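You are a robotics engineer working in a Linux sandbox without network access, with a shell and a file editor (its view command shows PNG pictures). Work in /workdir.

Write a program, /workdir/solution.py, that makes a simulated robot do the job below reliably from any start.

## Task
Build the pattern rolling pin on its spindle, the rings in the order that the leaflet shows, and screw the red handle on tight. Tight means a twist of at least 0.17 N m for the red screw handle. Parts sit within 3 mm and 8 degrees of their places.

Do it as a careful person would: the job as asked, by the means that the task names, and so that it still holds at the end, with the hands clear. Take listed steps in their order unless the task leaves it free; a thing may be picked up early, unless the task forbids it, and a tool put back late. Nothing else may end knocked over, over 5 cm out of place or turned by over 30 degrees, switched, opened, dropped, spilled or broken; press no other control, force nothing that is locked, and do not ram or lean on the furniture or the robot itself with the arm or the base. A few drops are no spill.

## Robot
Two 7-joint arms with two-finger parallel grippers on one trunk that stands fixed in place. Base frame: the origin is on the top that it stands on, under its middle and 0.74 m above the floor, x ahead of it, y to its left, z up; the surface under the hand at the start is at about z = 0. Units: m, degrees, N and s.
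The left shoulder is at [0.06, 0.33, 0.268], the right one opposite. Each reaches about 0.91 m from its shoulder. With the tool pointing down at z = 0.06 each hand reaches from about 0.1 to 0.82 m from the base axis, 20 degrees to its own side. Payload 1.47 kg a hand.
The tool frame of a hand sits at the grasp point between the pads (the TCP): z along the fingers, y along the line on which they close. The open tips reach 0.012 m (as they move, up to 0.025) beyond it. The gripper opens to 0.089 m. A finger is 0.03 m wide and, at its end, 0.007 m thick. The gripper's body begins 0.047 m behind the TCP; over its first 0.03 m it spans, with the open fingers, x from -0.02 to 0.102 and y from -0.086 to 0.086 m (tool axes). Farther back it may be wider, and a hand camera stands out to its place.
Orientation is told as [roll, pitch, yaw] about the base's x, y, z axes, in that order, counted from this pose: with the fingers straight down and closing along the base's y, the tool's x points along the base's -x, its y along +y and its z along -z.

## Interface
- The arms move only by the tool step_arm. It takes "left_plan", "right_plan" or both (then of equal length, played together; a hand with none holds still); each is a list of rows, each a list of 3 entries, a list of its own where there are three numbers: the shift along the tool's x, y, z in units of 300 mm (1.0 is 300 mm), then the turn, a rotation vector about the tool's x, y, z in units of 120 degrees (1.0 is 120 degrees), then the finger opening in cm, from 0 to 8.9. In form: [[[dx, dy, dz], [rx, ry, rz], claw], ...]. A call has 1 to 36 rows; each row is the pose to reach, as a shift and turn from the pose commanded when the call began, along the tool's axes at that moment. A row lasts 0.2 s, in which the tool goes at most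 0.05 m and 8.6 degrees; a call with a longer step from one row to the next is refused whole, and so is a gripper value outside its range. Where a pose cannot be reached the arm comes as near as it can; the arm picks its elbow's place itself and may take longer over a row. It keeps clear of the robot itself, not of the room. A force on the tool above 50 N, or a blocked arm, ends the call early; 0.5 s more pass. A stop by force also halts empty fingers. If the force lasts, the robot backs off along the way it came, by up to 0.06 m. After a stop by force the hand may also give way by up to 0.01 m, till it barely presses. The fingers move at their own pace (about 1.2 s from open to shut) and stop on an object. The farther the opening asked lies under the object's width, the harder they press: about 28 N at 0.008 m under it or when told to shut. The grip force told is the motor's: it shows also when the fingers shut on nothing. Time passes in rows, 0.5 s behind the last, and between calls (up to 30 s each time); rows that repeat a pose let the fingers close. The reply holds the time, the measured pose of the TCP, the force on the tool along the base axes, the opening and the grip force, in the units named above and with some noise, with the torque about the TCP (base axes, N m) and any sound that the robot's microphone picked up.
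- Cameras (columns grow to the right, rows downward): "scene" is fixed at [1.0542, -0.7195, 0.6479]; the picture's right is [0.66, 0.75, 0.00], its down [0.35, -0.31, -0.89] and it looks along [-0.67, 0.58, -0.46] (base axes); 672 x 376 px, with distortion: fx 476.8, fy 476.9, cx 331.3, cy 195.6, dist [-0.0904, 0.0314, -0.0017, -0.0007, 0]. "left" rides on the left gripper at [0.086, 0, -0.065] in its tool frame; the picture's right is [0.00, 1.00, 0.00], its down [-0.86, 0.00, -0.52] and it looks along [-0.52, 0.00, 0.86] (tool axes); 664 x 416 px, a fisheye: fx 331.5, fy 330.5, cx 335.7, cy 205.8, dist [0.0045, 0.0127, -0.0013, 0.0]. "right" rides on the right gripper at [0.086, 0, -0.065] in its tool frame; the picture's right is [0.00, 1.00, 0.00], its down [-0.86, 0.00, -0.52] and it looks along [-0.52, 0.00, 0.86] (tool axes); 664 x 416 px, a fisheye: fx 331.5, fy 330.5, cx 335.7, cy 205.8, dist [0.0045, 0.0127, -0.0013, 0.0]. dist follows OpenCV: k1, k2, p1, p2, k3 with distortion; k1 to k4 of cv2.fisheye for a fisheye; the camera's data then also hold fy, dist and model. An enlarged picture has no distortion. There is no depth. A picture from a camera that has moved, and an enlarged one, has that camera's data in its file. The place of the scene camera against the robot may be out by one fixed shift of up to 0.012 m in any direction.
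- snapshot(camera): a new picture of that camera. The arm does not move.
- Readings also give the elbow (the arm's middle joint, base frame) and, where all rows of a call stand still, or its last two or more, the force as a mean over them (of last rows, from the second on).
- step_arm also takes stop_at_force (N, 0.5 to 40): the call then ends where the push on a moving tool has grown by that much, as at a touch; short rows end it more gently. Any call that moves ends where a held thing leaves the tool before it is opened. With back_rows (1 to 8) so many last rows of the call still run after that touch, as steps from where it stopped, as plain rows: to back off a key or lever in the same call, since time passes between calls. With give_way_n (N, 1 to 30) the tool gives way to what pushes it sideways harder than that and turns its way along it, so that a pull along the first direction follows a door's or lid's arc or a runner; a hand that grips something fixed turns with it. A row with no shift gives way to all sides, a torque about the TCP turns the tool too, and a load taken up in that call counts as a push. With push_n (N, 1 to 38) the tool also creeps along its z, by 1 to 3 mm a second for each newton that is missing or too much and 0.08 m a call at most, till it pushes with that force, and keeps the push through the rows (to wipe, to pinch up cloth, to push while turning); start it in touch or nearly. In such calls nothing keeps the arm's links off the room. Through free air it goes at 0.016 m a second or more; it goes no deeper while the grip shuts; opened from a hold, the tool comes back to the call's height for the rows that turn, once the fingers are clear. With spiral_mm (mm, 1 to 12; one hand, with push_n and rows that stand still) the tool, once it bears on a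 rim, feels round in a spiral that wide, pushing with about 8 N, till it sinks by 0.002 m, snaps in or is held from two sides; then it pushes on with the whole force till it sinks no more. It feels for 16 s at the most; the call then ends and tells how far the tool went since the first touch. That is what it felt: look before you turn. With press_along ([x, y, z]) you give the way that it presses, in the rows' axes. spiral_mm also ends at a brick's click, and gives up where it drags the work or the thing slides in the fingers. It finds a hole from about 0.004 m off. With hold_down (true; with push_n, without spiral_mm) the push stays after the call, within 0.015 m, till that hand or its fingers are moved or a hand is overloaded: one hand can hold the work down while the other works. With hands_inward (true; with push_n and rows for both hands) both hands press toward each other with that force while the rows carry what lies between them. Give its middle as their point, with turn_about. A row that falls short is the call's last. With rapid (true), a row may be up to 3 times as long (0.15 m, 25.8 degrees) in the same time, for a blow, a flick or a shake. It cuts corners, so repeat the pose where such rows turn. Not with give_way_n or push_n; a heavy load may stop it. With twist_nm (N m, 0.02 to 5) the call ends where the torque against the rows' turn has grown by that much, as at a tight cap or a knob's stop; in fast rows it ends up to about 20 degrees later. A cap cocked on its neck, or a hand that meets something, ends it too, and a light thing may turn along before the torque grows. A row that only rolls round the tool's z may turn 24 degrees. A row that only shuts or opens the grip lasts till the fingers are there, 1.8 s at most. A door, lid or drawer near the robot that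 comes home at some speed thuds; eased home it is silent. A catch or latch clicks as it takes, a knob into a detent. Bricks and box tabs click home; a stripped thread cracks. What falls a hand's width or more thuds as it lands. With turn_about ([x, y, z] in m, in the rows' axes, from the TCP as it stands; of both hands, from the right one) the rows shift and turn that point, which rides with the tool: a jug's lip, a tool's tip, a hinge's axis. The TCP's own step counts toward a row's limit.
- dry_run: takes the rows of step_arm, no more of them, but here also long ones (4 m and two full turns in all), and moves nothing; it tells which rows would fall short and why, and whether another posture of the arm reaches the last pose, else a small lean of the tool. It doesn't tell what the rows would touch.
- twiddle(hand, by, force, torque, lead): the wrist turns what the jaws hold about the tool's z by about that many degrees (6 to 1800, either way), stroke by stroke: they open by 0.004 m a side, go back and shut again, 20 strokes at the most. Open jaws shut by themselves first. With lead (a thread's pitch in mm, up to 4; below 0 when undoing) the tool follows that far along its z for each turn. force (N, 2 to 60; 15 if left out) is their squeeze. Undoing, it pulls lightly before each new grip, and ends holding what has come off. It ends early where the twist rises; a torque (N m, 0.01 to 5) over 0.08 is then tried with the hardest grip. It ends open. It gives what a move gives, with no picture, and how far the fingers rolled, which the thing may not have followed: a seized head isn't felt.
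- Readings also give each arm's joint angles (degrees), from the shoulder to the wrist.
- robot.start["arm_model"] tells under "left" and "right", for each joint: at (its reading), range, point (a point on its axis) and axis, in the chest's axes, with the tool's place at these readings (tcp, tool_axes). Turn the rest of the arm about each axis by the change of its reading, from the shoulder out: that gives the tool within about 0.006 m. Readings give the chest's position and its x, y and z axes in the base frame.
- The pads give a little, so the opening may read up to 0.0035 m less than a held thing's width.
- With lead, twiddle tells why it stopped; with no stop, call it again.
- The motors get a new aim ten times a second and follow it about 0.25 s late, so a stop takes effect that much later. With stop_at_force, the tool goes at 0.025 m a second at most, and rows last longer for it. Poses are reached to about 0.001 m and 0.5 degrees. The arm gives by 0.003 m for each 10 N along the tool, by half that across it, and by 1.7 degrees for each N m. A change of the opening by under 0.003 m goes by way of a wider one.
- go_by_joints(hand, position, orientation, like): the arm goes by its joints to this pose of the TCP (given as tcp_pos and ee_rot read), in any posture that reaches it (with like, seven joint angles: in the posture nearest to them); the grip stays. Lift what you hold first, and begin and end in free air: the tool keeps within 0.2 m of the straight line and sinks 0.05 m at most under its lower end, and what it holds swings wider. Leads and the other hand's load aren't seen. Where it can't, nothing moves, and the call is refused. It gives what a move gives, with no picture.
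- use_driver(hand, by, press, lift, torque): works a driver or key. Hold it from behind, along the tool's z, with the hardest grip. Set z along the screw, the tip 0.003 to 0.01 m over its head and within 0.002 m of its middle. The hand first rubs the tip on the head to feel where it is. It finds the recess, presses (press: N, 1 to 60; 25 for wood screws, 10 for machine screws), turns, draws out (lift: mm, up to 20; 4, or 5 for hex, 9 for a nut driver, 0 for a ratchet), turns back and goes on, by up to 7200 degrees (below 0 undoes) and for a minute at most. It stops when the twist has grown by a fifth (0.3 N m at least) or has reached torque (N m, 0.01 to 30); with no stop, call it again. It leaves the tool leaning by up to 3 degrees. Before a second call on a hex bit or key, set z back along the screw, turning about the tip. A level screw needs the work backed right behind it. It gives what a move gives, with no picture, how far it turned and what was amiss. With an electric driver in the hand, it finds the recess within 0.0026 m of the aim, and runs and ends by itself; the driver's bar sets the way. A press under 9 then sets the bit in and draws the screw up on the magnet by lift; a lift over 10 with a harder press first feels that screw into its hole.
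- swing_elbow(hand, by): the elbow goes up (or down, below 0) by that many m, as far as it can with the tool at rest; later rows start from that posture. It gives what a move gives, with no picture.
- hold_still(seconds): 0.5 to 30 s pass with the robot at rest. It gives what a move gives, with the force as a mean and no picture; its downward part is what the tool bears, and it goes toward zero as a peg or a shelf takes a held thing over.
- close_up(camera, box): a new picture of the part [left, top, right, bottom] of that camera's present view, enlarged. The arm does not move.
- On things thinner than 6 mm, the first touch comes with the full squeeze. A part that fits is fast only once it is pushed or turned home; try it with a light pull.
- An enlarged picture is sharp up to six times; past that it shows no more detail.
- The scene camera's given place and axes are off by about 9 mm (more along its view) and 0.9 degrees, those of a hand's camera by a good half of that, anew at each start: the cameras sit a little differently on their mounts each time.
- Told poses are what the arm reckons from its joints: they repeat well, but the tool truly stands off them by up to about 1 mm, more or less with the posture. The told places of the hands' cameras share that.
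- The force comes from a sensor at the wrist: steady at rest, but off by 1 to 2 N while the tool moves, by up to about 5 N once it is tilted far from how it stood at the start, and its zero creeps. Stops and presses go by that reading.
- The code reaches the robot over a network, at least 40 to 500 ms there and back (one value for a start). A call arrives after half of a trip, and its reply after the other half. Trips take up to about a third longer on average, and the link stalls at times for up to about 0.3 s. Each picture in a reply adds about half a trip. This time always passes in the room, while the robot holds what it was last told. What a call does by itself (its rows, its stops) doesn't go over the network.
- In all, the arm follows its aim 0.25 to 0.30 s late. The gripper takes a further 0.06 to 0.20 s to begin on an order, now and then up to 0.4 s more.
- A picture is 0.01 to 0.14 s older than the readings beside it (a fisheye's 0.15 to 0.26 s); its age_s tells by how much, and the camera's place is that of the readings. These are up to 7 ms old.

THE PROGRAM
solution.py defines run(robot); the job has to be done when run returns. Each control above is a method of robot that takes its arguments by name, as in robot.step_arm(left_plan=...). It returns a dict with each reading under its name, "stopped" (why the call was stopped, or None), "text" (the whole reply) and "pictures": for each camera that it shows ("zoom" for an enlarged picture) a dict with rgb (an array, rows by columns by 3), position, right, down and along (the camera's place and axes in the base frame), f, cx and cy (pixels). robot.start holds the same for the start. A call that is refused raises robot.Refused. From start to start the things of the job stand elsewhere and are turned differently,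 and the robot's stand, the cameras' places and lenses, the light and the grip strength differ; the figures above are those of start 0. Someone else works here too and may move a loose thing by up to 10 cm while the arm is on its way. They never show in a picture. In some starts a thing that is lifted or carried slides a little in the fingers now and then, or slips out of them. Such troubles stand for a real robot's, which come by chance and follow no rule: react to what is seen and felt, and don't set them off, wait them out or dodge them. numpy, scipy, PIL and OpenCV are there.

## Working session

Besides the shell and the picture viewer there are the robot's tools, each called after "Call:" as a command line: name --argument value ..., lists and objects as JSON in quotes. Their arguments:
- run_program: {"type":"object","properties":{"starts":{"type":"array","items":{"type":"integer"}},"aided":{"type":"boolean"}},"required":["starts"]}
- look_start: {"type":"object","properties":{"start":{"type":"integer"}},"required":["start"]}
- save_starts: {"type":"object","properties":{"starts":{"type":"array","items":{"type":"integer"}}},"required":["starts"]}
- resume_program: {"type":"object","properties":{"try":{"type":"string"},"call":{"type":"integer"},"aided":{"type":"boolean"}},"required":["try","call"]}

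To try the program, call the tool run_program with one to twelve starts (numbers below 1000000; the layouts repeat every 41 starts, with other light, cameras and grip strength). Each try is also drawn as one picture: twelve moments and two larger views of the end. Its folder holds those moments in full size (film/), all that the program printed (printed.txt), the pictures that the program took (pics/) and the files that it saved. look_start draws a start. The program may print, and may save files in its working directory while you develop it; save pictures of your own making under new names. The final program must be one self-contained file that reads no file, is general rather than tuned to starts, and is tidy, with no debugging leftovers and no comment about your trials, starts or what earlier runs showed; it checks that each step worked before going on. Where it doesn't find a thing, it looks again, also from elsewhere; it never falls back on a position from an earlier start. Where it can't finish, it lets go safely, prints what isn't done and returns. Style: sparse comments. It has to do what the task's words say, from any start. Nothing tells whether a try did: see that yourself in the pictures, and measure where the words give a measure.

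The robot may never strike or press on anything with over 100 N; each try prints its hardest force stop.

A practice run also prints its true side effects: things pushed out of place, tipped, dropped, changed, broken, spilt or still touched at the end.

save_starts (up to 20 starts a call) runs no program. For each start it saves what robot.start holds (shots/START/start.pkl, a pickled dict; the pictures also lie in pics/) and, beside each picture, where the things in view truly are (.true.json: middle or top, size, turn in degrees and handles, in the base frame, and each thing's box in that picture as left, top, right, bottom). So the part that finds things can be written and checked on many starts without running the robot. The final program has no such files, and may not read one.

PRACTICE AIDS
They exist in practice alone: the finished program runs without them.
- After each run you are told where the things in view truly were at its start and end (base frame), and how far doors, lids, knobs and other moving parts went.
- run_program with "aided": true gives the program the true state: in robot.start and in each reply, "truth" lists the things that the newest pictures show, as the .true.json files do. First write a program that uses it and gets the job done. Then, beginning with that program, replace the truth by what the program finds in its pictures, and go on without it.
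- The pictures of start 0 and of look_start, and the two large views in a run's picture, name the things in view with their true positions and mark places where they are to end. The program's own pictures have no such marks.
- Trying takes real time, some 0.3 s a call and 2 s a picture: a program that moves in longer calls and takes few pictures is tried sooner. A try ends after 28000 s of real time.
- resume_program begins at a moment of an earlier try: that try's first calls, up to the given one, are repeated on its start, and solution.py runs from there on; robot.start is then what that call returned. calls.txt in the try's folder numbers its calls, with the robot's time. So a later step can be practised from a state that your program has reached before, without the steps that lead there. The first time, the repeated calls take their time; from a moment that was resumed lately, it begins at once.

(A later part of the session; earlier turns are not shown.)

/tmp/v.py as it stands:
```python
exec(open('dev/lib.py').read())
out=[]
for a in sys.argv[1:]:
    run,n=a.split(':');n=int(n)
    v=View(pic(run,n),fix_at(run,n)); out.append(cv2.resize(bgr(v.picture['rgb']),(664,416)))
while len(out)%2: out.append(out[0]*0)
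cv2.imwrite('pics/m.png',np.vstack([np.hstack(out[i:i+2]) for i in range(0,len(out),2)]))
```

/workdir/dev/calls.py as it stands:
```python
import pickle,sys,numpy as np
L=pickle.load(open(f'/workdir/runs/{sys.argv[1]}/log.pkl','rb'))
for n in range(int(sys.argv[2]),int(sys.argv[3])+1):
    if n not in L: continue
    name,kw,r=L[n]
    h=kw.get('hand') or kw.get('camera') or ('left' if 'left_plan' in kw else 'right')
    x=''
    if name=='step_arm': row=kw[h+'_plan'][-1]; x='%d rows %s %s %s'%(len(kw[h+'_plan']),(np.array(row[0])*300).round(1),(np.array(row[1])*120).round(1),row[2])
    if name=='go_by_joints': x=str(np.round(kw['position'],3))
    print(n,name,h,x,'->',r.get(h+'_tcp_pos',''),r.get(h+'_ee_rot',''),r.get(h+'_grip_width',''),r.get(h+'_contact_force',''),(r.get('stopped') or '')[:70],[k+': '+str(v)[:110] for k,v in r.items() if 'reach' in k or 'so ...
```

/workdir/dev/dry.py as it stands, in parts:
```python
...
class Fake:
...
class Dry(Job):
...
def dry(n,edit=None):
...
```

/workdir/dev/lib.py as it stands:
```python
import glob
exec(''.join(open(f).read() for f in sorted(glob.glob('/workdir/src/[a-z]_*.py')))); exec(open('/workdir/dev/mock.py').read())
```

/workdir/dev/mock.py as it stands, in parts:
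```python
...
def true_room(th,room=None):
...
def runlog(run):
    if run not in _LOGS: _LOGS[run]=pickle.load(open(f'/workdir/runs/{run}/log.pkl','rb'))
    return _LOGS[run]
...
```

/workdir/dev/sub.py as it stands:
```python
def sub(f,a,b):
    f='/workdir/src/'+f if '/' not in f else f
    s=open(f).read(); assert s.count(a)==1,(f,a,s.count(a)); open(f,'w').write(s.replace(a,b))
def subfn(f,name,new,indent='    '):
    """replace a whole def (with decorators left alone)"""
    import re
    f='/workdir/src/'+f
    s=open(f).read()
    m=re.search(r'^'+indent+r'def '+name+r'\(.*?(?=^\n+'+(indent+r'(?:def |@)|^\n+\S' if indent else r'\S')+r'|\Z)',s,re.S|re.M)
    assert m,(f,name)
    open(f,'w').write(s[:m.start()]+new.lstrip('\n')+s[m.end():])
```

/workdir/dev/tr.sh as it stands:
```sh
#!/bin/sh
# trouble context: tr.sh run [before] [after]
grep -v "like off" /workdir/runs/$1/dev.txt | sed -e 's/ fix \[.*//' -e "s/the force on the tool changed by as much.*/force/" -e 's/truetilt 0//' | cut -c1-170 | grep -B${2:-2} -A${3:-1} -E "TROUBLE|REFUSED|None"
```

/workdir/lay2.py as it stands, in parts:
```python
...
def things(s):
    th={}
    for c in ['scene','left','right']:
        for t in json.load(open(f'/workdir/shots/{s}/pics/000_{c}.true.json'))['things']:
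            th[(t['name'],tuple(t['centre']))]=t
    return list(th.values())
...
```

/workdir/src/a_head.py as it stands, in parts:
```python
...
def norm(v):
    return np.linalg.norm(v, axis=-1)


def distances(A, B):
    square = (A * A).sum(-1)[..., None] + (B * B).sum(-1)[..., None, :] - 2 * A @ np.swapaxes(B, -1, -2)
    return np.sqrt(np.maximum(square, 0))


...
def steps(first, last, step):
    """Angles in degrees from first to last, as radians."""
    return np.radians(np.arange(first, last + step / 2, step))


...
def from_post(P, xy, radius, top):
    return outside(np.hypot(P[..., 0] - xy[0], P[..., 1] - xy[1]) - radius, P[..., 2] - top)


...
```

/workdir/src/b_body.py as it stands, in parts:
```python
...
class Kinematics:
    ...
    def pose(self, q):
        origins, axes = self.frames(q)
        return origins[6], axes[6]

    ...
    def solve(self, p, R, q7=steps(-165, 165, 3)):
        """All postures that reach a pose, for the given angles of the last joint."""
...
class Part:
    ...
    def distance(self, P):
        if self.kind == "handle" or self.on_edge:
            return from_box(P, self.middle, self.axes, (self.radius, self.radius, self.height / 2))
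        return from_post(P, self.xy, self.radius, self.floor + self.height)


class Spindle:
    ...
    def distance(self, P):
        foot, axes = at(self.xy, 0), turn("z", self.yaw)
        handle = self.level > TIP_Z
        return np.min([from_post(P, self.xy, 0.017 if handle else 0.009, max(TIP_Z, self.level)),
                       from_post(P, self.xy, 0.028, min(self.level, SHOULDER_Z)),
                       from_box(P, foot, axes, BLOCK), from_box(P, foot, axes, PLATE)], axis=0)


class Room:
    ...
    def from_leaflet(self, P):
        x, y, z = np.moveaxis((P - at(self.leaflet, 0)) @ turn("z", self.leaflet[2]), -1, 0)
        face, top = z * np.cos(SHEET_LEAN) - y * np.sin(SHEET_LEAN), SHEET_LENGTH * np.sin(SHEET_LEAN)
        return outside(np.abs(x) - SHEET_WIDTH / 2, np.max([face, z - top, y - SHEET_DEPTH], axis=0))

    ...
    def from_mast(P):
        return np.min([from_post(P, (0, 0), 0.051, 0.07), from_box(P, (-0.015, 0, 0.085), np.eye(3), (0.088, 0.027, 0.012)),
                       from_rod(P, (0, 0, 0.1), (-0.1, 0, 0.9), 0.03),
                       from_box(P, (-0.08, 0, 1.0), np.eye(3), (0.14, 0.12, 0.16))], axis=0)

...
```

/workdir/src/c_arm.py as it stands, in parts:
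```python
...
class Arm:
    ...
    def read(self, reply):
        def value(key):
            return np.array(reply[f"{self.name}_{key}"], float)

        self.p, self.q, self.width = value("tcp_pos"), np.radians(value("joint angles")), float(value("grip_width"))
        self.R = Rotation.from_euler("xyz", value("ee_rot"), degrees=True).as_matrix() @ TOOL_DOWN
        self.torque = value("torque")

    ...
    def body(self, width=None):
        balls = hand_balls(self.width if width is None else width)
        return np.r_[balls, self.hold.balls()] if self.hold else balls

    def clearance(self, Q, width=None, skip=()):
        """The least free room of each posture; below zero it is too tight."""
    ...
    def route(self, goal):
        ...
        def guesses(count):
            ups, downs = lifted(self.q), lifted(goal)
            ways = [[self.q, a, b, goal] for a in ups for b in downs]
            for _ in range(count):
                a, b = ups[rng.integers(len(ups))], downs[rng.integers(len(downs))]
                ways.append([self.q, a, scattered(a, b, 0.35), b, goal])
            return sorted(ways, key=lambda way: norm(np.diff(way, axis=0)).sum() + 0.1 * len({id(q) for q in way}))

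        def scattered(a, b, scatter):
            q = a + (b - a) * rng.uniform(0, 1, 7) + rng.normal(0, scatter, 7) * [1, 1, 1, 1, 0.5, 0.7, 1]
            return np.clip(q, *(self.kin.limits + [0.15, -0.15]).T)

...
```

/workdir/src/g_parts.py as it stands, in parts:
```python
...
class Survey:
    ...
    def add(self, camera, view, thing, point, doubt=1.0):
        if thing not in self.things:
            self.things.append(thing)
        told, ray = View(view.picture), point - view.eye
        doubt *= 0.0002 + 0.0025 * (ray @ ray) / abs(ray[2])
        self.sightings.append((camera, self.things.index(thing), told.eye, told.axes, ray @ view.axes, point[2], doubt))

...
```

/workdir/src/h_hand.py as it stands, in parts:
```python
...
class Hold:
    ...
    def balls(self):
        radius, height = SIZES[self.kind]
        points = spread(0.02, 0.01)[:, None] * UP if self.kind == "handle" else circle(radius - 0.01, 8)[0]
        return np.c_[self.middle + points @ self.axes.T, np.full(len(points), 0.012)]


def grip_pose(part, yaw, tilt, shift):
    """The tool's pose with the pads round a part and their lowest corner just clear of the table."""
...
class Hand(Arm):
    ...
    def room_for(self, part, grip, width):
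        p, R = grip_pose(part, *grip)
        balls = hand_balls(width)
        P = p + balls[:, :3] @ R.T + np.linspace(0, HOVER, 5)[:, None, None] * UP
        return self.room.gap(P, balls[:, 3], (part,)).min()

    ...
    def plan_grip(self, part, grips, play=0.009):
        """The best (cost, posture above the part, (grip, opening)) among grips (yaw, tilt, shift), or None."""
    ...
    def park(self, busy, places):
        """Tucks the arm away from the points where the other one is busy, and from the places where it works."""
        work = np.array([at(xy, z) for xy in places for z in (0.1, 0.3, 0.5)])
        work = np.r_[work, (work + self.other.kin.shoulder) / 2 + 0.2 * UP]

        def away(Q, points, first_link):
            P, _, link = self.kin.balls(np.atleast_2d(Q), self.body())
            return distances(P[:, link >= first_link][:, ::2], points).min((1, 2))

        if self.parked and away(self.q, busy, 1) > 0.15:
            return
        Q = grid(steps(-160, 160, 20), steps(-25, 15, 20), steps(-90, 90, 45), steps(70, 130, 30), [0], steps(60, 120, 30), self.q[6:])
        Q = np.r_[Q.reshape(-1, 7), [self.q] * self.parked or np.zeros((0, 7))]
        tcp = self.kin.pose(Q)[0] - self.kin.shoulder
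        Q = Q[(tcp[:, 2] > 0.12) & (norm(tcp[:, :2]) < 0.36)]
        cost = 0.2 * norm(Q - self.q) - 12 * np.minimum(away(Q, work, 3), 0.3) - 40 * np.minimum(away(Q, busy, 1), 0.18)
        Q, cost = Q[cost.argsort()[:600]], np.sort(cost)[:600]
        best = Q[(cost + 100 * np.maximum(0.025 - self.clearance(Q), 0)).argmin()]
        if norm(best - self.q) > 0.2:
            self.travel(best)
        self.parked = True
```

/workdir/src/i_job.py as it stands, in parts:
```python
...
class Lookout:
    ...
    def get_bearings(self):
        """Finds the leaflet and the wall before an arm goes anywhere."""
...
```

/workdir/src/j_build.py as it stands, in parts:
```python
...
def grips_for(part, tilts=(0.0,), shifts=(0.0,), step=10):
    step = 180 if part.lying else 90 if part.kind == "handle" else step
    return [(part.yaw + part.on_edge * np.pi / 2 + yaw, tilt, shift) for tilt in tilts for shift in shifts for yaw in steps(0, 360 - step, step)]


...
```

```bash
cd /workdir; cat > dev/why.py <<'E'
def why(self,Q,width=None,skip=()):
    P, radii, link = self.kin.balls(np.atleast_2d(Q), self.body(width)); moving=link>0; out={}
    Pm=P[:,moving]; rm=(radii+0.008*(link<6))[moving]; room=self.room
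    out['mast']=(room.from_mast(Pm)-.007-rm).min(1)
    if room.spindle not in skip: out['spindle']=(room.spindle.distance(Pm)-.003-rm).min(1)
    out['leaflet']=(room.from_leaflet(Pm)-.012-rm).min(1); out['wall']=(room.wall[1]-Pm@room.wall[0]-.012-rm).min(1)
    out['parts']=np.min([(p.distance(Pm)-.002-rm).min(1) for p in room.parts if p not in skip]+[np.ones(len(P))],0)
    floor=np.where(radii>0.0125,0.005,-0.03); out['floor']=(P[...,2]-radii-floor)[:,moving].min(1)
    def between(A, ra, B, rb): return (distances(A, B) - ra[:, None] - rb).min((1, 2))
    for nm,near, far, margin in (('0-45h',link == 0, link > 3, 0.022), ('0-5',link == 0, link == 5, 0.036), ('1-45h',link == 1, link > 3, 0.012),('23-h',(link == 2) | (link == 3), link == 6, 0.0)):
        out[nm]=between(P[:, far], radii[far], P[:, near], radii[near]) - margin
    theirs, their_radii, their_link = self.other.kin.balls(self.other.q, self.other.body())
    there = their_link == 0 if self.other in skip else their_link >= 0
    out['other']=2 * (between(P[:, moving], radii[moving], theirs[there], their_radii[there]) - 0.025)
    return out
def worst(o,i=0,n=3): return ' '.join('%s %.0f'%(k,v[i]*1000) for k,v in sorted(o.items(),key=lambda kv:kv[1][i])[:n])
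E
cat > /tmp/d2.py <<'E'
exec(open('/workdir/dev/dry.py').read().split("if __name__")[0]); exec(open('/workdir/dev/why.py').read())
old=Arm.route
def route(s,goal):
    try: return old(s,goal)
    except Trouble:
        print('   FAIL',s.name,np.degrees(s.q).round(),'->',np.degrees(goal).round(),'other',np.degrees(s.other.q).round(), 'nshun',len(s.shunned))
        Q=np.linspace(s.q,goal,11); o=why(s,Q)
        for i in range(11): print('     ',s.kin.pose(Q[i])[0].round(2),worst(o,i))
        raise SystemExit
Arm.route=route
for n in sys.argv[1:]:
    try: dry(int(n))
    except SystemExit: pass
E
python3 /tmp/d2.py 31 7 & python3 /tmp/d2.py 11 30 > /tmp/o2; wait; cat /tmp/o2
```

```text
31 right [ 0.4  -0.07]
  l red [0.61 0.18] c1.2 t0 s0.0 q5/6 [-1. 49.]
   FAIL left [ 28.  21.   4. 116.  -2.  43. -66.] -> [-140.  -25.  -45.  100.    0.  120.  -66.] other [-20. -25. -45. 100.   0. 120. -54.] nshun 1
      [0.5  0.05 0.08] spindle 40 parts 41 floor 85
      [0.57 0.24 0.12] leaflet 18 wall 37 floor 126
      [0.55 0.43 0.16] leaflet -70 wall -41 23-h 168
      [0.46 0.6  0.21] wall -198 leaflet 70 23-h 163
      [0.33 0.71 0.25] wall -323 23-h 156 1-45h 192
      [0.16 0.76 0.29] wall -373 23-h 149 1-45h 194
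      [-0.    0.73  0.32] wall -354 23-h 140 1-45h 196
      [-0.13  0.65  0.35] wall -289 23-h 131 mast 192
      [-0.21  0.53  0.38] wall -176 23-h 121 mast 142
      [-0.24  0.4   0.41] wall -33 mast 105 23-h 110
      [-0.2   0.27  0.42] wall 25 mast 89 23-h 99
7 right [ 0.5  -0.07]
  r red [ 0.85 -0.07] c3.1 t30 s0.0 q5/6 [ 0. 36.]
  l spacer [0.82 0.1 ] c3.0 t30 s0.0 q5/6 [-3. 29.]
   FAIL left [-120.  -25.  -45.  100.    0.  120. -143.] -> [18. 58. -2. 64. -3. 29.  9.] other [  0. -25. -45. 100.   0. 120. -21.] nshun 1
      [-0.21  0.36  0.42] wall 26 mast 75 23-h 101
      [-0.23  0.49  0.42] wall -108 23-h 120 mast 131
      [-0.2   0.63  0.41] wall -251 23-h 124 mast 191
      [-0.11  0.76  0.4 ] wall -381 23-h 132 floor 215
      [0.04 0.86 0.37] wall -472 23-h 142 floor 215
      [0.23 0.89 0.34] wall -502 23-h 155 floor 215
      [0.43 0.86 0.3 ] wall -459 23-h 169 mast 205
      [0.62 0.74 0.25] wall -344 leaflet 172 23-h 182
      [0.76 0.56 0.2 ] wall -168 leaflet 63 mast 179
      [0.83 0.34 0.14] leaflet -73 wall 24 floor 144
      [0.82 0.1  0.09] leaflet 52 parts 68 wall 98
11 right [ 0.5  -0.07]
  l red [0.68 0.15] c1.8 t0 s0.0 q5/6 [-0. 57.]
   FAIL left [-120.  -25.  -45.  100.    0.  120. -145.] -> [ 16.  42.   0.  81.  -0.  57. -69.] other [ -40.  -25.    0.   70.    0.   90. -129.] nshun 1
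      [-0.21  0.36  0.42] wall 26 mast 75 23-h 99
      [-0.21  0.48  0.42] wall -101 23-h 121 mast 124
      [-0.17  0.6   0.4 ] wall -225 23-h 126 mast 176
      [-0.09  0.7   0.38] wall -330 23-h 129 1-45h 210
      [0.04 0.77 0.36] wall -398 23-h 134 1-45h 212
      [0.2  0.8  0.32] wall -413 23-h 139 1-45h 214
      [0.36 0.77 0.28] wall -369 23-h 144 mast 206
      [0.51 0.68 0.24] wall -272 23-h 150 leaflet 159
      [0.62 0.53 0.19] wall -129 leaflet 3 23-h 156
      [0.68 0.35 0.14] leaflet -74 wall 13 floor 149
      [0.68 0.15 0.08] leaflet 53 parts 55 wall 76
30 right [0.23 0.15]
  r brown [0.12 0.23] c3.2 t-20 s0.0 q5/6 [30. 26.]
   FAIL right [  32.   11.   10.   83.   -2.   87. -138.] -> [ 84.  21.  -2. 120.  30.  26. 117.] other [120. -25.  45. 100.   0. 120. 150.] nshun 1
      [0.46 0.01 0.36] 23-h 156 mast 173 leaflet 198
      [0.44 0.06 0.33] 23-h 149 mast 173 spindle 192
      [0.41 0.1  0.3 ] spindle 148 23-h 151 mast 173
      [0.37 0.14 0.27] spindle 84 23-h 162 mast 174
      [0.33 0.17 0.24] spindle 38 mast 175 23-h 179
      [0.3  0.2  0.22] spindle 40 mast 173 parts 178
      [0.26 0.22 0.19] spindle 10 parts 150 mast 151
      [0.22 0.23 0.16] spindle -14 mast 128 other 133
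      [0.18 0.23 0.14] spindle 0 other 80 parts 102
      [0.15 0.24 0.11] spindle -17 other 28 parts 72
      [0.12 0.23 0.09] other 3 spindle 25 mast 51
```

```bash
cd /workdir; cat > /tmp/d3.py <<'E'
exec(open('/workdir/dev/dry.py').read().split("if __name__")[0]); exec(open('/workdir/dev/why.py').read())
j=Dry(Fake(38)); j.get_bearings(); true_room(things(38),j.room)
print(np.degrees(j.builder.kin.limits).T)
for p in j.room.parts: print(p.kind,p.xy)
for p in j.room.parts:
    if p.kind!='spacer' or j.builder.plan_grip(p,grips_for(p)): continue
    print('---',p.xy)
    for h in j.hands:
        res=[]
        for g in grips_for(p,steps(-40,60,10),step=15):
            w=p.span+.018
            gap=h.room_for(p,g,w)
            if gap<-.01: continue
            pp,R=grip_pose(p,*g); Q=h.kin.solve(pp,R)
            if not len(Q): continue
            o=why(h,Q,w,(p,h.other)); m=np.min(list(o.values()),0); i=m.argmax()
            res.append((min(m[i],gap),np.degrees(g[:2]).round(),round(gap*1000),worst(o,i),np.degrees(Q[i]).round()))
        for r in sorted(res,key=lambda r:-r[0])[:6]: print(h.name,*r[1:])
E
python3 /tmp/d3.py; grep GRASP runs/020_start38/dev.txt | cut -c1-140
```

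```text
[[-175. -116. -175.   -3. -175.  -95. -175.]
 [ 175.  118.  175.  181.  175.  178.  175.]]
green [0.207 0.198]
spacer [0.312 0.19 ]
yellow [ 0.163 -0.103]
spacer [0.406 0.141]
red [ 0.046 -0.17 ]
spacer [0.057 0.106]
blue [ 0.32  -0.124]
spacer [ 0.092 -0.008]
brown [ 0.2   -0.229]
disc [ 0.291 -0.015]
handle [ 0.358 -0.214]
--- [ 0.092 -0.008]
left [176. -10.] -4 mast -4 spindle 4 floor 31 [103.   3. -21. 153.  23.  28.  57.]
left [-19.  30.] -6 mast 1 spindle 2 floor 30 [-146.  -50. -134.  108.  168.  -53.   63.]
left [161. -30.] -6 spindle 2 mast 8 floor 24 [-160.  -68. -108.  111.  139.  -62.  -90.]
left [161. -40.] -6 spindle -6 floor 3 mast 13 [  61.   47.    2.  102. -152.  -65. -156.]
left [-19.  40.] -6 spindle -6 mast 13 floor 27 [-12.  80.  79. 131. -48.  73. -93.]
left [161. -20.] -7 mast 0 spindle 4 floor 31 [148.  24. -71. 143.  51.  54.  18.]
right [176. -10.] -4 mast -4 spindle 16 floor 31 [-156.    1. -123.  157.   25.   26.   63.]
right [-19.  30.] -6 mast 1 spindle 2 floor 30 [ 162.  -19.  -95.  159.   28.   25. -120.]
right [161. -30.] -6 spindle 2 mast 8 floor 24 [-167.   -3. -122.  156.   53.   35.   42.]
right [161. -40.] -6 spindle -6 floor 3 mast 13 [-18.  28.  76. 157.  25.  28.  54.]
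right [-19.  40.] -6 spindle -6 mast 13 floor 27 [ 137.   25.  -74.  151.   75.   68. -159.]
right [161. -20.] -7 mast 0 spindle 10 floor 31 [153. -83. -96. 153. -80.  65. 141.]
#35 32s GRASP right spacer [ 0.0914 -0.0079] cost 5.9 [348.  30.] 0.0 [  61.   -9.    7.  153.   42.   49. -132.]
#47 51s GRASP right green [0.2074 0.1991] cost 1.0 [32.  0.] 0.0 [  75.   25.   -1.  109.    0.   46. -138.]
#68 83s GRASP right spacer [0.3137 0.1908] cost 1.0 [22.  0.] 0.0 [  63.   30.    1.  100.   -1.   50. -138.]
#86 110s GRASP right yellow [ 0.1641 -0.1018] cost 1.0 [380.   0.] 0.0 [  65.  -30.    1.  171.    1.   39. -135.]
#104 137s GRASP right spacer [0.4075 0.1421] cost 1.0 [324.   0.] 0.0 [ 53.  31.   0.  98.  -0.  50. -90.]
#123 166s GRASP right red [ 0.0467 -0.1688] cost 4.4 [172.   0.] 0.0 [150. -23. -43. 161. 155. -39. -42.]
#150 206s GRASP right spacer [0.0572 0.1072] cost 1.3 [300.   0.] 0.0 [ 71.   7.  19. 135.  -4.  39. -27.]
#172 238s GRASP right blue [ 0.3202 -0.1231] cost 0.3 [275.   0.] 0.0 [ 38. -11.   0. 156.   0.  35. -57.]
#190 265s GRASP right spacer [0.0967 0.0654] cost 4.3 [122.  40.] 0.0 [ 82.  27.  15. 108. -22.  85. 165.]
#212 304s GRASP right spacer [0.05 0.14] cost 0.9 [390.   0.] 0.0 [  72.   13.   19.  127.   -7.   41. -114.]
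#230 330s GRASP right brown [ 0.2005 -0.2274] cost 3.5 [202.   0.] 0.0 [  98.  -22.  -49.  159.  153.  -39. -129.]
#255 366s GRASP right disc [ 0.292  -0.0142] cost 0.6 [201.   0.] 0.0 [ 88.  -0. -34. 144.  -0.  36.  33.]
#273 392s GRASP right handle [ 0.3585 -0.2134] cost 0.3 [190.   0.] 0.0 [ 22. -17.  -1. 157.  -0.  41.  12.]
```

```bash
cd /workdir; dev/tr.sh 020_start34 2 0 | head -60; grep -n "" runs/020_start34/printed.txt | cut -c1-260 | head -20
```

```text
#116 205s GRASP right red [ 0.1111 -0.1723] cost 3.6 [128.   0.] 0.0 [132. -24. -46. 161. 153. -39. -18.]
#124 219s observe right [ 0.11 -0.17  0.08] seen 1 known 7 worst 1.4 red
#130 232s REFUSED go_by_joints it found no way there; nothing moved [ 98. -16. -16. 126.  79.   6. -21.]
--
#193 355s GRASP left spacer [0.0955 0.4258] cost 3.9 [25. 30.] 0.0 [  -1.  -59.  -52.  172.  -41.   92. -165.]
#195 360s park right [ 39. -24. -44. 100.   0. 120. -42.]
#198 367s REFUSED go_by_joints it found no way there; nothing moved [  -1.  -59.  -52.  172.  -41.   92. -165.]
#199 369s REFUSED go_by_joints it found no way there; nothing moved [  -1.  -59.  -52.  172.  -41.   92. -165.]
#200 371s REFUSED go_by_joints it found no way there; nothing moved [  -1.  -59.  -52.  172.  -41.   92. -165.]
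#200 371s REFUSED go_by_joints it found no way there; nothing moved [  -1.  -59.  -52.  172.  -41.   92. -165.]
#201 374s REFUSED go_by_joints it found no way there; nothing moved [  -1.  -59.  -52.  172.  -41.   92. -165.]
#201 374s REFUSED go_by_joints it found no way there; nothing moved [   1.  -59.  -51.  170.  -40.   94. -165.]
#201 374s REFUSED go_by_joints it found no way there; nothing moved [  -1.  -59.  -52.  172.  -41.   92. -165.]
#201 374s REFUSED go_by_joints it found no way there; nothing moved [   1.  -59.  -51.  170.  -40.   94. -165.]
#202 377s REFUSED go_by_joints it found no way there; nothing moved [   1.  -59.  -51.  170.  -40.   94. -165.]
#202 377s grasp TROUBLE the left arm cannot get there
#202 377s GRASP left spacer [0.0955 0.4258] cost 3.9 [375.  30.] 0.0 [  10.  -70.  -59.  173.  -47.  103. -162.]
#202 377s REFUSED go_by_joints it found no way there; nothing moved [  10.  -70.  -59.  173.  -47.  103. -162.]
#202 377s REFUSED go_by_joints it found no way there; nothing moved [   6.  -65.  -54.  171.  -44.   99. -163.]
#202 377s REFUSED go_by_joints it found no way there; nothing moved [   4.  -62.  -52.  170.  -42.   97. -164.]
#202 377s REFUSED go_by_joints it found no way there; nothing moved [  10.  -70.  -59.  173.  -47.  103. -162.]
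#202 377s REFUSED go_by_joints it found no way there; nothing moved [   6.  -65.  -54.  171.  -44.   99. -163.]
#202 377s REFUSED go_by_joints it found no way there; nothing moved [   4.  -62.  -52.  170.  -42.   97. -164.]
#202 377s REFUSED go_by_joints it found no way there; nothing moved [  10.  -70.  -59.  173.  -47.  103. -162.]
#202 377s REFUSED go_by_joints it found no way there; nothing moved [   6.  -65.  -54.  171.  -44.   99. -163.]
#202 377s REFUSED go_by_joints it found no way there; nothing moved [   4.  -62.  -52.  170.  -42.   97. -164.]
#202 377s grasp TROUBLE the left arm cannot get there
#202 377s GRASP left spacer [0.0955 0.4258] cost 4.2 [115.  30.] 0.0 [ -53.  -58.  -52.  175.  -25.   80. -132.]
#205 388s REFUSED go_by_joints it found no way there; nothing moved [ -53.  -58.  -52.  175.  -25.   80. -132.]
#206 391s REFUSED go_by_joints it found no way there; nothing moved [ -53.  -58.  -52.  175.  -25.   80. -132.]
#207 393s REFUSED go_by_joints it found no way there; nothing moved [ -53.  -58.  -52.  175.  -25.   80. -132.]
#207 393s REFUSED go_by_joints it found no way there; nothing moved [ -53.  -58.  -52.  175.  -25.   80. -132.]
#208 395s REFUSED go_by_joints it found no way there; nothing moved [ -53.  -58.  -52.  175.  -25.   80. -132.]
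#209 397s REFUSED go_by_joints it found no way there; nothing moved [ -53.  -58.  -52.  175.  -25.   80. -132.]
#209 397s REFUSED go_by_joints it found no way there; nothing moved [ -53.  -58.  -52.  175.  -25.   80. -132.]
#209 397s REFUSED go_by_joints it found no way there; nothing moved [ -53.  -58.  -51.  174.  -24.   81. -131.]
#209 397s REFUSED go_by_joints it found no way there; nothing moved [ -53.  -58.  -51.  173.  -23.   81. -131.]
#209 397s grasp TROUBLE the left arm cannot get there
#209 397s GRASP left spacer [0.0955 0.4258] cost 4.1 [115.  30.] 0.0 [ -46.  -67.  -62.  174.  -33.   85. -123.]
#210 401s REFUSED go_by_joints it found no way there; nothing moved [ -46.  -67.  -62.  174.  -33.   85. -123.]
#211 404s REFUSED go_by_joints it found no way there; nothing moved [ -46.  -67.  -62.  174.  -33.   85. -123.]
#212 406s REFUSED go_by_joints it found no way there; nothing moved [ -46.  -67.  -62.  174.  -33.   85. -123.]
#212 406s REFUSED go_by_joints it found no way there; nothing moved [ -46.  -67.  -62.  174.  -33.   85. -123.]
#213 408s REFUSED go_by_joints it found no way there; nothing moved [ -46.  -67.  -62.  174.  -33.   85. -123.]
#214 410s REFUSED go_by_joints it found no way there; nothing moved [ -46.  -67.  -62.  174.  -33.   85. -123.]
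#214 410s REFUSED go_by_joints it found no way there; nothing moved [ -46.  -67.  -62.  174.  -33.   85. -123.]
#214 410s REFUSED go_by_joints it found no way there; nothing moved [ -45.  -67.  -61.  173.  -32.   86. -122.]
#214 410s REFUSED go_by_joints it found no way there; nothing moved [ -45.  -67.  -61.  172.  -32.   87. -122.]
#214 410s grasp TROUBLE the left arm cannot get there
#214 410s GRASP left spacer [0.0955 0.4258] cost 4.4 [115.  30.] 0.0 [ -40.  -78.  -70.  172.  -41.   93. -114.]
#215 415s REFUSED go_by_joints it found no way there; nothing moved [ -40.  -78.  -70.  172.  -41.   93. -114.]
#216 417s REFUSED go_by_joints it found no way there; nothing moved [ -40.  -78.  -70.  172.  -41.   93. -114.]
#217 419s REFUSED go_by_joints it found no way there; nothing moved [ -40.  -78.  -70.  172.  -41.   93. -114.]
#217 419s REFUSED go_by_joints it found no way there; nothing moved [ -40.  -78.  -70.  172.  -41.   93. -114.]
#218 421s REFUSED go_by_joints it found no way there; nothing moved [ -40.  -78.  -70.  172.  -41.   93. -114.]
#218 421s REFUSED go_by_joints it found no way there; nothing moved [ -40.  -77.  -67.  170.  -38.   94. -114.]
#218 421s REFUSED go_by_joints it found no way there; nothing moved [ -40.  -78.  -70.  172.  -41.   93. -114.]
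#218 421s REFUSED go_by_joints it found no way there; nothing moved [ -40.  -77.  -67.  170.  -38.   94. -114.]
#219 425s REFUSED go_by_joints it found no way there; nothing moved [ -40.  -77.  -67.  170.  -38.   94. -114.]
#219 425s grasp TROUBLE the left arm cannot get there
1:The leaflet's order: green, spacer, yellow, spacer, red, spacer, blue, spacer, brown, disc, handle
2:The spacer part: the left arm cannot get there.
3:The spacer part: the left arm cannot get there.
4:The spacer part: the left arm cannot get there.
5:The spacer part: the left arm cannot get there.
6:The spacer part: the left arm cannot get there.
7:The spacer part: the left arm cannot get there.
8:The spacer part: the left arm cannot get there.
9:The spacer part: the left arm cannot get there.
10:The spacer part: the left arm cannot get there.
11:The spacer part: the left arm cannot get there.
12:The spacer part: the left arm cannot get there.
13:The spacer part: the left arm cannot get there.
14:Not done: the spacer part could not be fitted. Not fitted: brown, spacer, disc, handle.
```

```bash
cd /workdir; cat > /tmp/d4.py <<'E'
exec(open('/workdir/dev/dry.py').read().split("if __name__")[0]); exec(open('/workdir/dev/why.py').read())
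import re
acc=[];ref=[]
for d in sorted(glob.glob('runs/0[12][0-9]_*')):
    run=d[5:]
    if not glob.glob(d+'/log.pkl') or run<'015': continue
    s=int(run.split('start')[1])%41; L=runlog(run); j=Dry(Fake(s)); true_room(things(s),j.room); j.room.parts=[]
    H={h.name:h for h in j.hands}
    refs={}
    for l in open(d+'/dev.txt'):
        m=re.match(r'#(\d+) \S+ REFUSED go_by_joints (.*)\[(.*)\]',l)
        if m: refs.setdefault(int(m[1]),[]).append(np.radians(np.array(m[3].split(),float)))
    for n,(name,kw,r) in L.items():
        if 'left_tcp_pos' not in r: continue
        for h in j.hands: h.read(r)
        hn=kw.get('hand') or ('left' if 'left_plan' in kw else 'right' if 'right_plan' in kw else None)
        if not hn: continue
        h=H[hn]; o=why(h,h.q); acc.append((run,n,name,o,r.get('stopped')))
        for q in refs.get(n,[]):
            h=min(j.hands,key=lambda h:norm(h.q-q)); ref.append((run,n,why(h,q)))
for k in ('mast','0-45h','0-5','1-45h','23-h','other'):
    print(k,[(a[0][1:],a[1],a[2][:2],round(a[3][k][0]*1000),*(['STOP'] if a[4] else [])) for a in sorted(acc,key=lambda a:a[3][k][0])[:9]])
seen=set()
for run,n,o in ref:
    o={k:v for k,v in o.items() if k in('mast','0-45h','0-5','1-45h','23-h','other')}
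    if (run,n//6) not in seen: print(run,n,worst(o))
    seen.add((run,n//6))
E
python3 /tmp/d4.py; grep -h -i "short\|itself\|blocked" runs/0[12]*/dev.txt | cut -c1-200 | sort | uniq | head -20
```

```text
#134 174s    step_arm {'right hand out of reach, approached as far as the arm can': "row 4 (row 4: the arm would meet the robot's body; short by 0.008 m and 0.0 degrees)"}
#134 174s grasp TROUBLE the right arm falls short
#141 181s    step_arm {'right hand out of reach, approached as far as the arm can': "row 4 (row 4: the arm would meet the robot's body; short by 0.01 m and 0.0 degrees)"}
#141 181s grasp TROUBLE the right arm falls short
#150 194s    step_arm {'right hand out of reach, approached as far as the arm can': "row 7 (row 7: the arm would meet the robot's body; short by 0.006 m and 0.0 degrees)"}
#150 194s grasp TROUBLE the right arm falls short
#157 202s    step_arm {'right hand out of reach, approached as far as the arm can': "row 7 (row 7: the arm would meet the robot's body; short by 0.006 m and 0.0 degrees)"}
#157 202s grasp TROUBLE the right arm falls short
#164 210s    step_arm {'right hand out of reach, approached as far as the arm can': "row 7 (row 7: the arm would meet the robot's body; short by 0.006 m and 0.0 degrees)"}
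#164 210s grasp TROUBLE the right arm falls short
#173 222s    step_arm {'right hand out of reach, approached as far as the arm can': "row 4 (row 4: the arm would meet the robot's body; short by 0.009 m and 0.0 degrees)"}
#173 222s grasp TROUBLE the right arm falls short
#180 229s    step_arm {'right hand out of reach, approached as far as the arm can': "row 4 (row 4: the arm would meet the robot's body; short by 0.011 m and 0.0 degrees)"}
#180 229s grasp TROUBLE the right arm falls short
#201 258s    step_arm {'right hand out of reach, approached as far as the arm can': "row 5 (row 5: the arm would meet the robot's body; short by 0.004 m and 0.0 degrees)"}
#201 258s grasp TROUBLE the right arm falls short
#210 270s    step_arm {'right hand out of reach, approached as far as the arm can': "row 4 (row 4: the arm would meet the robot's body; short by 0.011 m and 0.0 degrees)"}
#210 270s grasp TROUBLE the right arm falls short
#276 370s    step_arm {'right hand out of reach, approached as far as the arm can': "row 3 (row 3: the arm would meet the robot's body; short by 0.003 m and 0.0 degrees)"}
#276 370s grasp TROUBLE the right arm falls shortTraceback (most recent call last):
  File "/tmp/d4.py", line 18, in <module>
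    h=H[hn]; o=why(h,h.q); acc.append((run,n,name,o,r.get('stopped')))
               ~~~^^^^^^^
  File "<string>", line 6, in why
  File "<string>", line 274, in from_leaflet
  File "<string>", line 80, in at
TypeError: 'NoneType' object is not subscriptable
```

```bash
cd /workdir; sed -i "s/true_room(things(s),j.room); j.room.parts=\[\]/true_room(things(s),j.room); j.room.parts=[]; j.room.leaflet=np.array([5.,5,0])/" /tmp/d4.py; python3 /tmp/d4.py; grep -l -i "robot's body" runs/0[12]*/dev.txt
```

```text
mast [('18_start38', 45, 'st', -14), ('20_start38', 47, 'st', -10), ('24_start8', 421, 'go', -5), ('18_start38', 42, 'st', -5), ('20_start38', 43, 'st', -5), ('20_start34', 150, 'st', -5), ('20_start38', 194, 'go', -5), ('18_start10', 276, 'st', -4), ('20_start38', 195, 'st', -4)]
0-45h [('20_start34', 229, 'go', -9), ('20_start34', 214, 'go', -9), ('20_start30', 301, 'go', -9), ('20_start30', 335, 'st', -9), ('20_start34', 219, 'go', -9), ('20_start30', 51, 'go', -9), ('20_start30', 333, 'st', -8), ('20_start34', 228, 'go', -8), ('20_start30', 325, 'go', -8)]
0-5 [('20_start28', 211, 'st', -4), ('20_start28', 210, 'st', -3), ('20_start28', 202, 'st', -3), ('20_start28', 142, 'st', -3), ('20_start28', 150, 'st', -3), ('20_start28', 174, 'st', -2), ('20_start28', 205, 'go', -2), ('20_start28', 206, 'st', -2), ('20_start28', 207, 'st', -2)]
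1-45h [('18_start20', 153, 'st', -2, 'STOP'), ('18_start20', 154, 'st', -2), ('18_start20', 151, 'go', 9), ('18_start20', 152, 'st', 9), ('18_start20', 155, 'st', 13), ('18_start20', 320, 'st', 22), ('20_start30', 296, 'go', 22), ('18_start20', 319, 'st', 22), ('20_start30', 47, 'go', 22)]
23-h [('24_start8', 332, 'go', 33), ('18_start10', 331, 'go', 36), ('24_start8', 331, 'go', 39), ('20_start34', 196, 'go', 45), ('24_start8', 330, 'go', 49), ('20_start28', 166, 'go', 52), ('20_start28', 203, 'go', 52), ('20_start28', 167, 'go', 58), ('18_start10', 161, 'go', 59)]
other [('20_start24', 151, 'st', -9), ('20_start24', 152, 'st', 3), ('15_start10', 141, 'st', 5), ('20_start38', 193, 'go', 8), ('18_start10', 302, 'st', 8), ('20_start38', 205, 'go', 8), ('20_start24', 148, 'st', 12), ('15_start10', 140, 'st', 12, 'STOP'), ('20_start24', 150, 'st', 13)]
015_start37 50 1-45h 155 23-h 185 0-45h 187
018_start10 228 0-45h 66 0-5 80 1-45h 90
018_start10 329 23-h 107 mast 213 1-45h 234
018_start20 146 0-5 121 1-45h 125 0-45h 135
018_start20 161 mast 34 23-h 166 1-45h 224
018_start23 189 1-45h 142 0-45h 154 23-h 179
018_start23 251 1-45h 155 23-h 180 0-45h 186
018_start24 92 1-45h 142 0-45h 154 mast 195
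020_start24 94 1-45h 142 0-45h 154 23-h 179
020_start25 111 mast 113 1-45h 166 23-h 195
020_start25 169 mast 78 23-h 97 1-45h 229
020_start28 182 0-5 1 0-45h 2 mast 53
020_start28 186 0-5 1 0-45h 2 mast 53
020_start28 192 0-45h -11 0-5 1 mast 66
020_start28 211 0-45h -4 0-5 41 1-45h 52
020_start30 47 0-45h -18 0-5 47 1-45h 51
020_start30 48 0-45h -18 0-5 47 1-45h 51
020_start30 290 0-45h -12 0-5 41 1-45h 41
020_start30 294 0-45h -12 0-5 41 1-45h 41
020_start30 300 0-45h -13 1-45h 22 0-5 34
020_start30 311 0-45h -12 1-45h 35 0-5 52
020_start30 312 0-45h -12 1-45h 35 0-5 52
020_start30 318 0-45h -12 1-45h 35 0-5 52
020_start30 324 0-45h -13 0-5 52 1-45h 53
020_start34 130 mast 84 1-45h 168 23-h 190
020_start34 198 0-45h -10 0-5 42 1-45h 62
020_start34 205 0-45h -16 0-5 37 1-45h 41
020_start34 210 0-45h -13 0-5 37 1-45h 47
020_start34 216 0-45h -13 0-5 40 1-45h 54
020_start34 224 0-45h -10 0-5 40 1-45h 62
020_start34 228 0-45h -10 0-5 40 1-45h 62
020_start34 234 0-45h -16 0-5 37 1-45h 41
020_start34 240 0-45h -15 0-5 37 1-45h 66
020_start34 247 0-45h -13 0-5 38 1-45h 53
020_start34 254 0-45h -19 0-5 30 1-45h 64
020_start38 139 1-45h 161 mast 178 23-h 183
020_start38 205 other 30 mast 55 23-h 177
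020_start38 244 1-45h 144 0-45h 159 mast 174
022_start8 52 1-45h 76 0-45h 90 0-5 150
024_start8 53 0-45h 114 1-45h 130 23-h 157
024_start8 164 mast 95 1-45h 128 23-h 152
024_start8 392 mast 32 23-h 130 1-45h 234
runs/018_start10/dev.txt
runs/020_start28/dev.txt
```

```bash
cd /workdir; python3 - <<'E'
exec(open('dev/sub.py').read())
sub('b_body.py','from_post(P, (0, 0), 0.051, 0.07)','from_post(P, (0, 0), 0.044, 0.07)')
sub('h_hand.py','''        best = Q[(cost + 100 * np.maximum(0.025 - self.clearance(Q), 0)).argmin()]
''','''        halfway = self.kin.pose((Q + self.q) / 2)[0] @ self.room.wall[0] - self.room.wall[1]
        best = Q[(cost + 100 * np.maximum(0.025 - self.clearance(Q), 0) + 2 * (halfway > 0)).argmin()]
''')
sub('c_arm.py','''                ways.append([self.q, a, scattered(a, b, 0.35), b, goal])
''','''                ways.append([self.q, a, scattered(a, b, 0.35), b, goal])
                ways.append([self.q, a, *(np.r_[q[0], rng.normal([0, q[2], 0.4, q[4], 0.3], 0.2), q[6]] for q in (a, b)), b, goal])
''')
E
python3 /tmp/d2.py 31 7 38 & python3 /tmp/d2.py 11 > /tmp/o2; wait; cat /tmp/o2
```

```text
31 right [ 0.4  -0.07]
  l red [0.61 0.18] c1.1 t0 s0.0 q5/6 [-1. 49.]
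  r blue [ 0.22 -0.25] c3.5 t0 s0.0 q5/6 [153. -39.]
  calls 203 cpu 10
7 right [ 0.5  -0.07]
  r red [ 0.85 -0.07] c3.1 t30 s0.0 q5/6 [ 0. 36.]
  l spacer [0.82 0.1 ] c2.9 t30 s0.0 q5/6 [-3. 29.]
  r brown [0.7  0.07] c2.4 t15 s0.0 q5/6 [-11.  50.]
  calls 228 cpu 11
38 right [0.18 0.05]
  r red [ 0.05 -0.17] c4.4 t0 s0.0 q5/6 [155. -39.]
The spacer part: no hand can get at it.
The spacer part: no hand can get at it.
The spacer part: no hand can get at it.
The spacer part: no hand can get at it.
The spacer part: no hand can get at it.
The spacer part: no hand can get at it.
The spacer part: no hand can get at it.
The spacer part: no hand can get at it.
The spacer part: no hand can get at it.
The spacer part: no hand can get at it.
The spacer part: no hand can get at it.
The spacer part: no hand can get at it.
The spacer part: no hand can get at it.
The spacer part: no hand can get at it.
  STUCK the spacer part could not be fitted
  calls 122 cpu 30
11 right [ 0.5  -0.07]
  l red [0.68 0.15] c1.7 t0 s0.0 q5/6 [-0. 57.]
  r disc [ 0.83 -0.01] c4.9 t30 s0.0 q5/6 [ 4. 42.]
  r handle [ 0.73 -0.03] c2.1 t15 s0.0 q5/6 [ 4. 58.]
  calls 226 cpu 12
```

```bash
cd /workdir; sed -i 's/if gap<-.01/if gap<-.012/; s/steps(-40,60,10),step=15/steps(-40,60,10),step=10/; s/w=p.span+.018/w=p.span+.010/' /tmp/d3.py; python3 /tmp/d3.py | tail -13; python3 /tmp/v.py 020_start38:41 020_start38:42; python3 dev/calls.py 020_start38 38 47 | cut -c1-220
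```

```text
--- [ 0.092 -0.008]
left [176. -10.] -4 mast -4 spindle 4 floor 30 [103.   3. -21. 153.  23.  28.  57.]
left [166. -40.] -8 spindle -4 floor 3 mast 20 [ -7.  51.  70. 136. -21.  54.  69.]
left [-14.  40.] -8 spindle -4 mast 21 floor 26 [ 162. -108.  -93.  131.  -66.   92.  -78.]
left [166. -10.] -8 mast -8 spindle 16 floor 30 [-24. -13. 108. 150.  39.  36.  36.]
left [166. -30.] -8 spindle 6 mast 8 floor 24 [  71.   38.   -8.  112. -146.  -56. -156.]
left [-14.  30.] -8 mast -0 spindle 6 floor 29 [ 13. 100.  94. 118. 110. -85. 117.]
right [176. -10.] -4 mast -4 spindle 16 floor 30 [-156.    1. -123.  157.   25.   26.   63.]
right [166. -40.] -8 spindle -4 floor 3 mast 20 [-29.  61.  74. 152. -41.  38.  99.]
right [-14.  40.] -8 spindle -4 mast 21 floor 26 [ 157.  -44. -106.  155.  -12.   31. -102.]
right [166. -10.] -8 mast -8 spindle 19 floor 30 [ 18.  -2.  64. 158.  30.  24.  69.]
right [166. -30.] -8 spindle 6 mast 8 floor 24 [-30.  77.  79. 152. -67.  54. 123.]
right [-14.  30.] -8 mast -0 spindle 6 floor 29 [-106.  -29.  160.  132. -125.  -48.   21.]
38 go_by_joints right [ 0.093 -0.008  0.14 ] -> [0.0934, -0.0079, 0.1404] [-0.1, 29.8, -11.9] 0.0889 [-0.3, 0.4, -0.1]  
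39 go_by_joints right [ 0.093 -0.008  0.09 ] -> [0.0936, -0.0085, 0.0899] [0.0, 30.2, -11.8] 0.0889 [-0.4, 0.0, -0.2]  
40 step_arm right 1 rows [0. 0. 0.] [0. 0. 0.] 8.9 -> [0.0936, -0.0085, 0.0901] [0.1, 30.1, -11.7] 0.0889 [-0.5, -0.2, -0.1]  
41 step_arm right 1 rows [0. 0. 0.] [0. 0. 0.] 6.0 -> [0.0936, -0.0084, 0.0901] [0.1, 30.1, -11.7] 0.06 [-0.3, -0.1, 0.0]  
42 snapshot right  ->      
43 step_arm right 1 rows [-0.2  0.5 -0.1] [0. 0. 0.] 5.4 -> [0.0942, -0.0076, 0.09] [0.1, 30.1, -11.7] 0.054 [-0.3, -0.1, -0.1]  
44 step_arm right 6 rows [-30.   0.  52.] [0. 0. 0.] 5.4 -> [0.0938, -0.0081, 0.0302] [0.1, 30.1, -11.7] 0.054 [-0.2, 0.4, -0.4]  
45 step_arm right 2 rows [0. 0. 0.] [0. 0. 0.] 2.4 -> [0.0938, -0.0081, 0.0302] [0.1, 30.1, -11.9] 0.0239 [-0.6, 0.1, -0.3]  
46 step_arm right 2 rows [0. 0. 0.] [0. 0. 0.] 4.19 -> [0.0939, -0.0081, 0.0302] [0.1, 30.1, -11.9] 0.0422 [-0.5, 0.1, -0.3]  
47 step_arm right 2 rows [ 27.3   0.  -47.4] [0. 0. 0.] 4.19 -> [0.0936, -0.0077, 0.0848] [0.2, 30.0, -11.9] 0.0422 [-0.6, 0.0, 0.3]  Traceback (most recent call last):
  File "/tmp/v.py", line 5, in <module>
    v=View(pic(run,n),fix_at(run,n)); out.append(cv2.resize(bgr(v.picture['rgb']),(664,416)))
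           ~~~^^^^^^^
  File "<string>", line 33, in pic
IndexError: list index out of range
```

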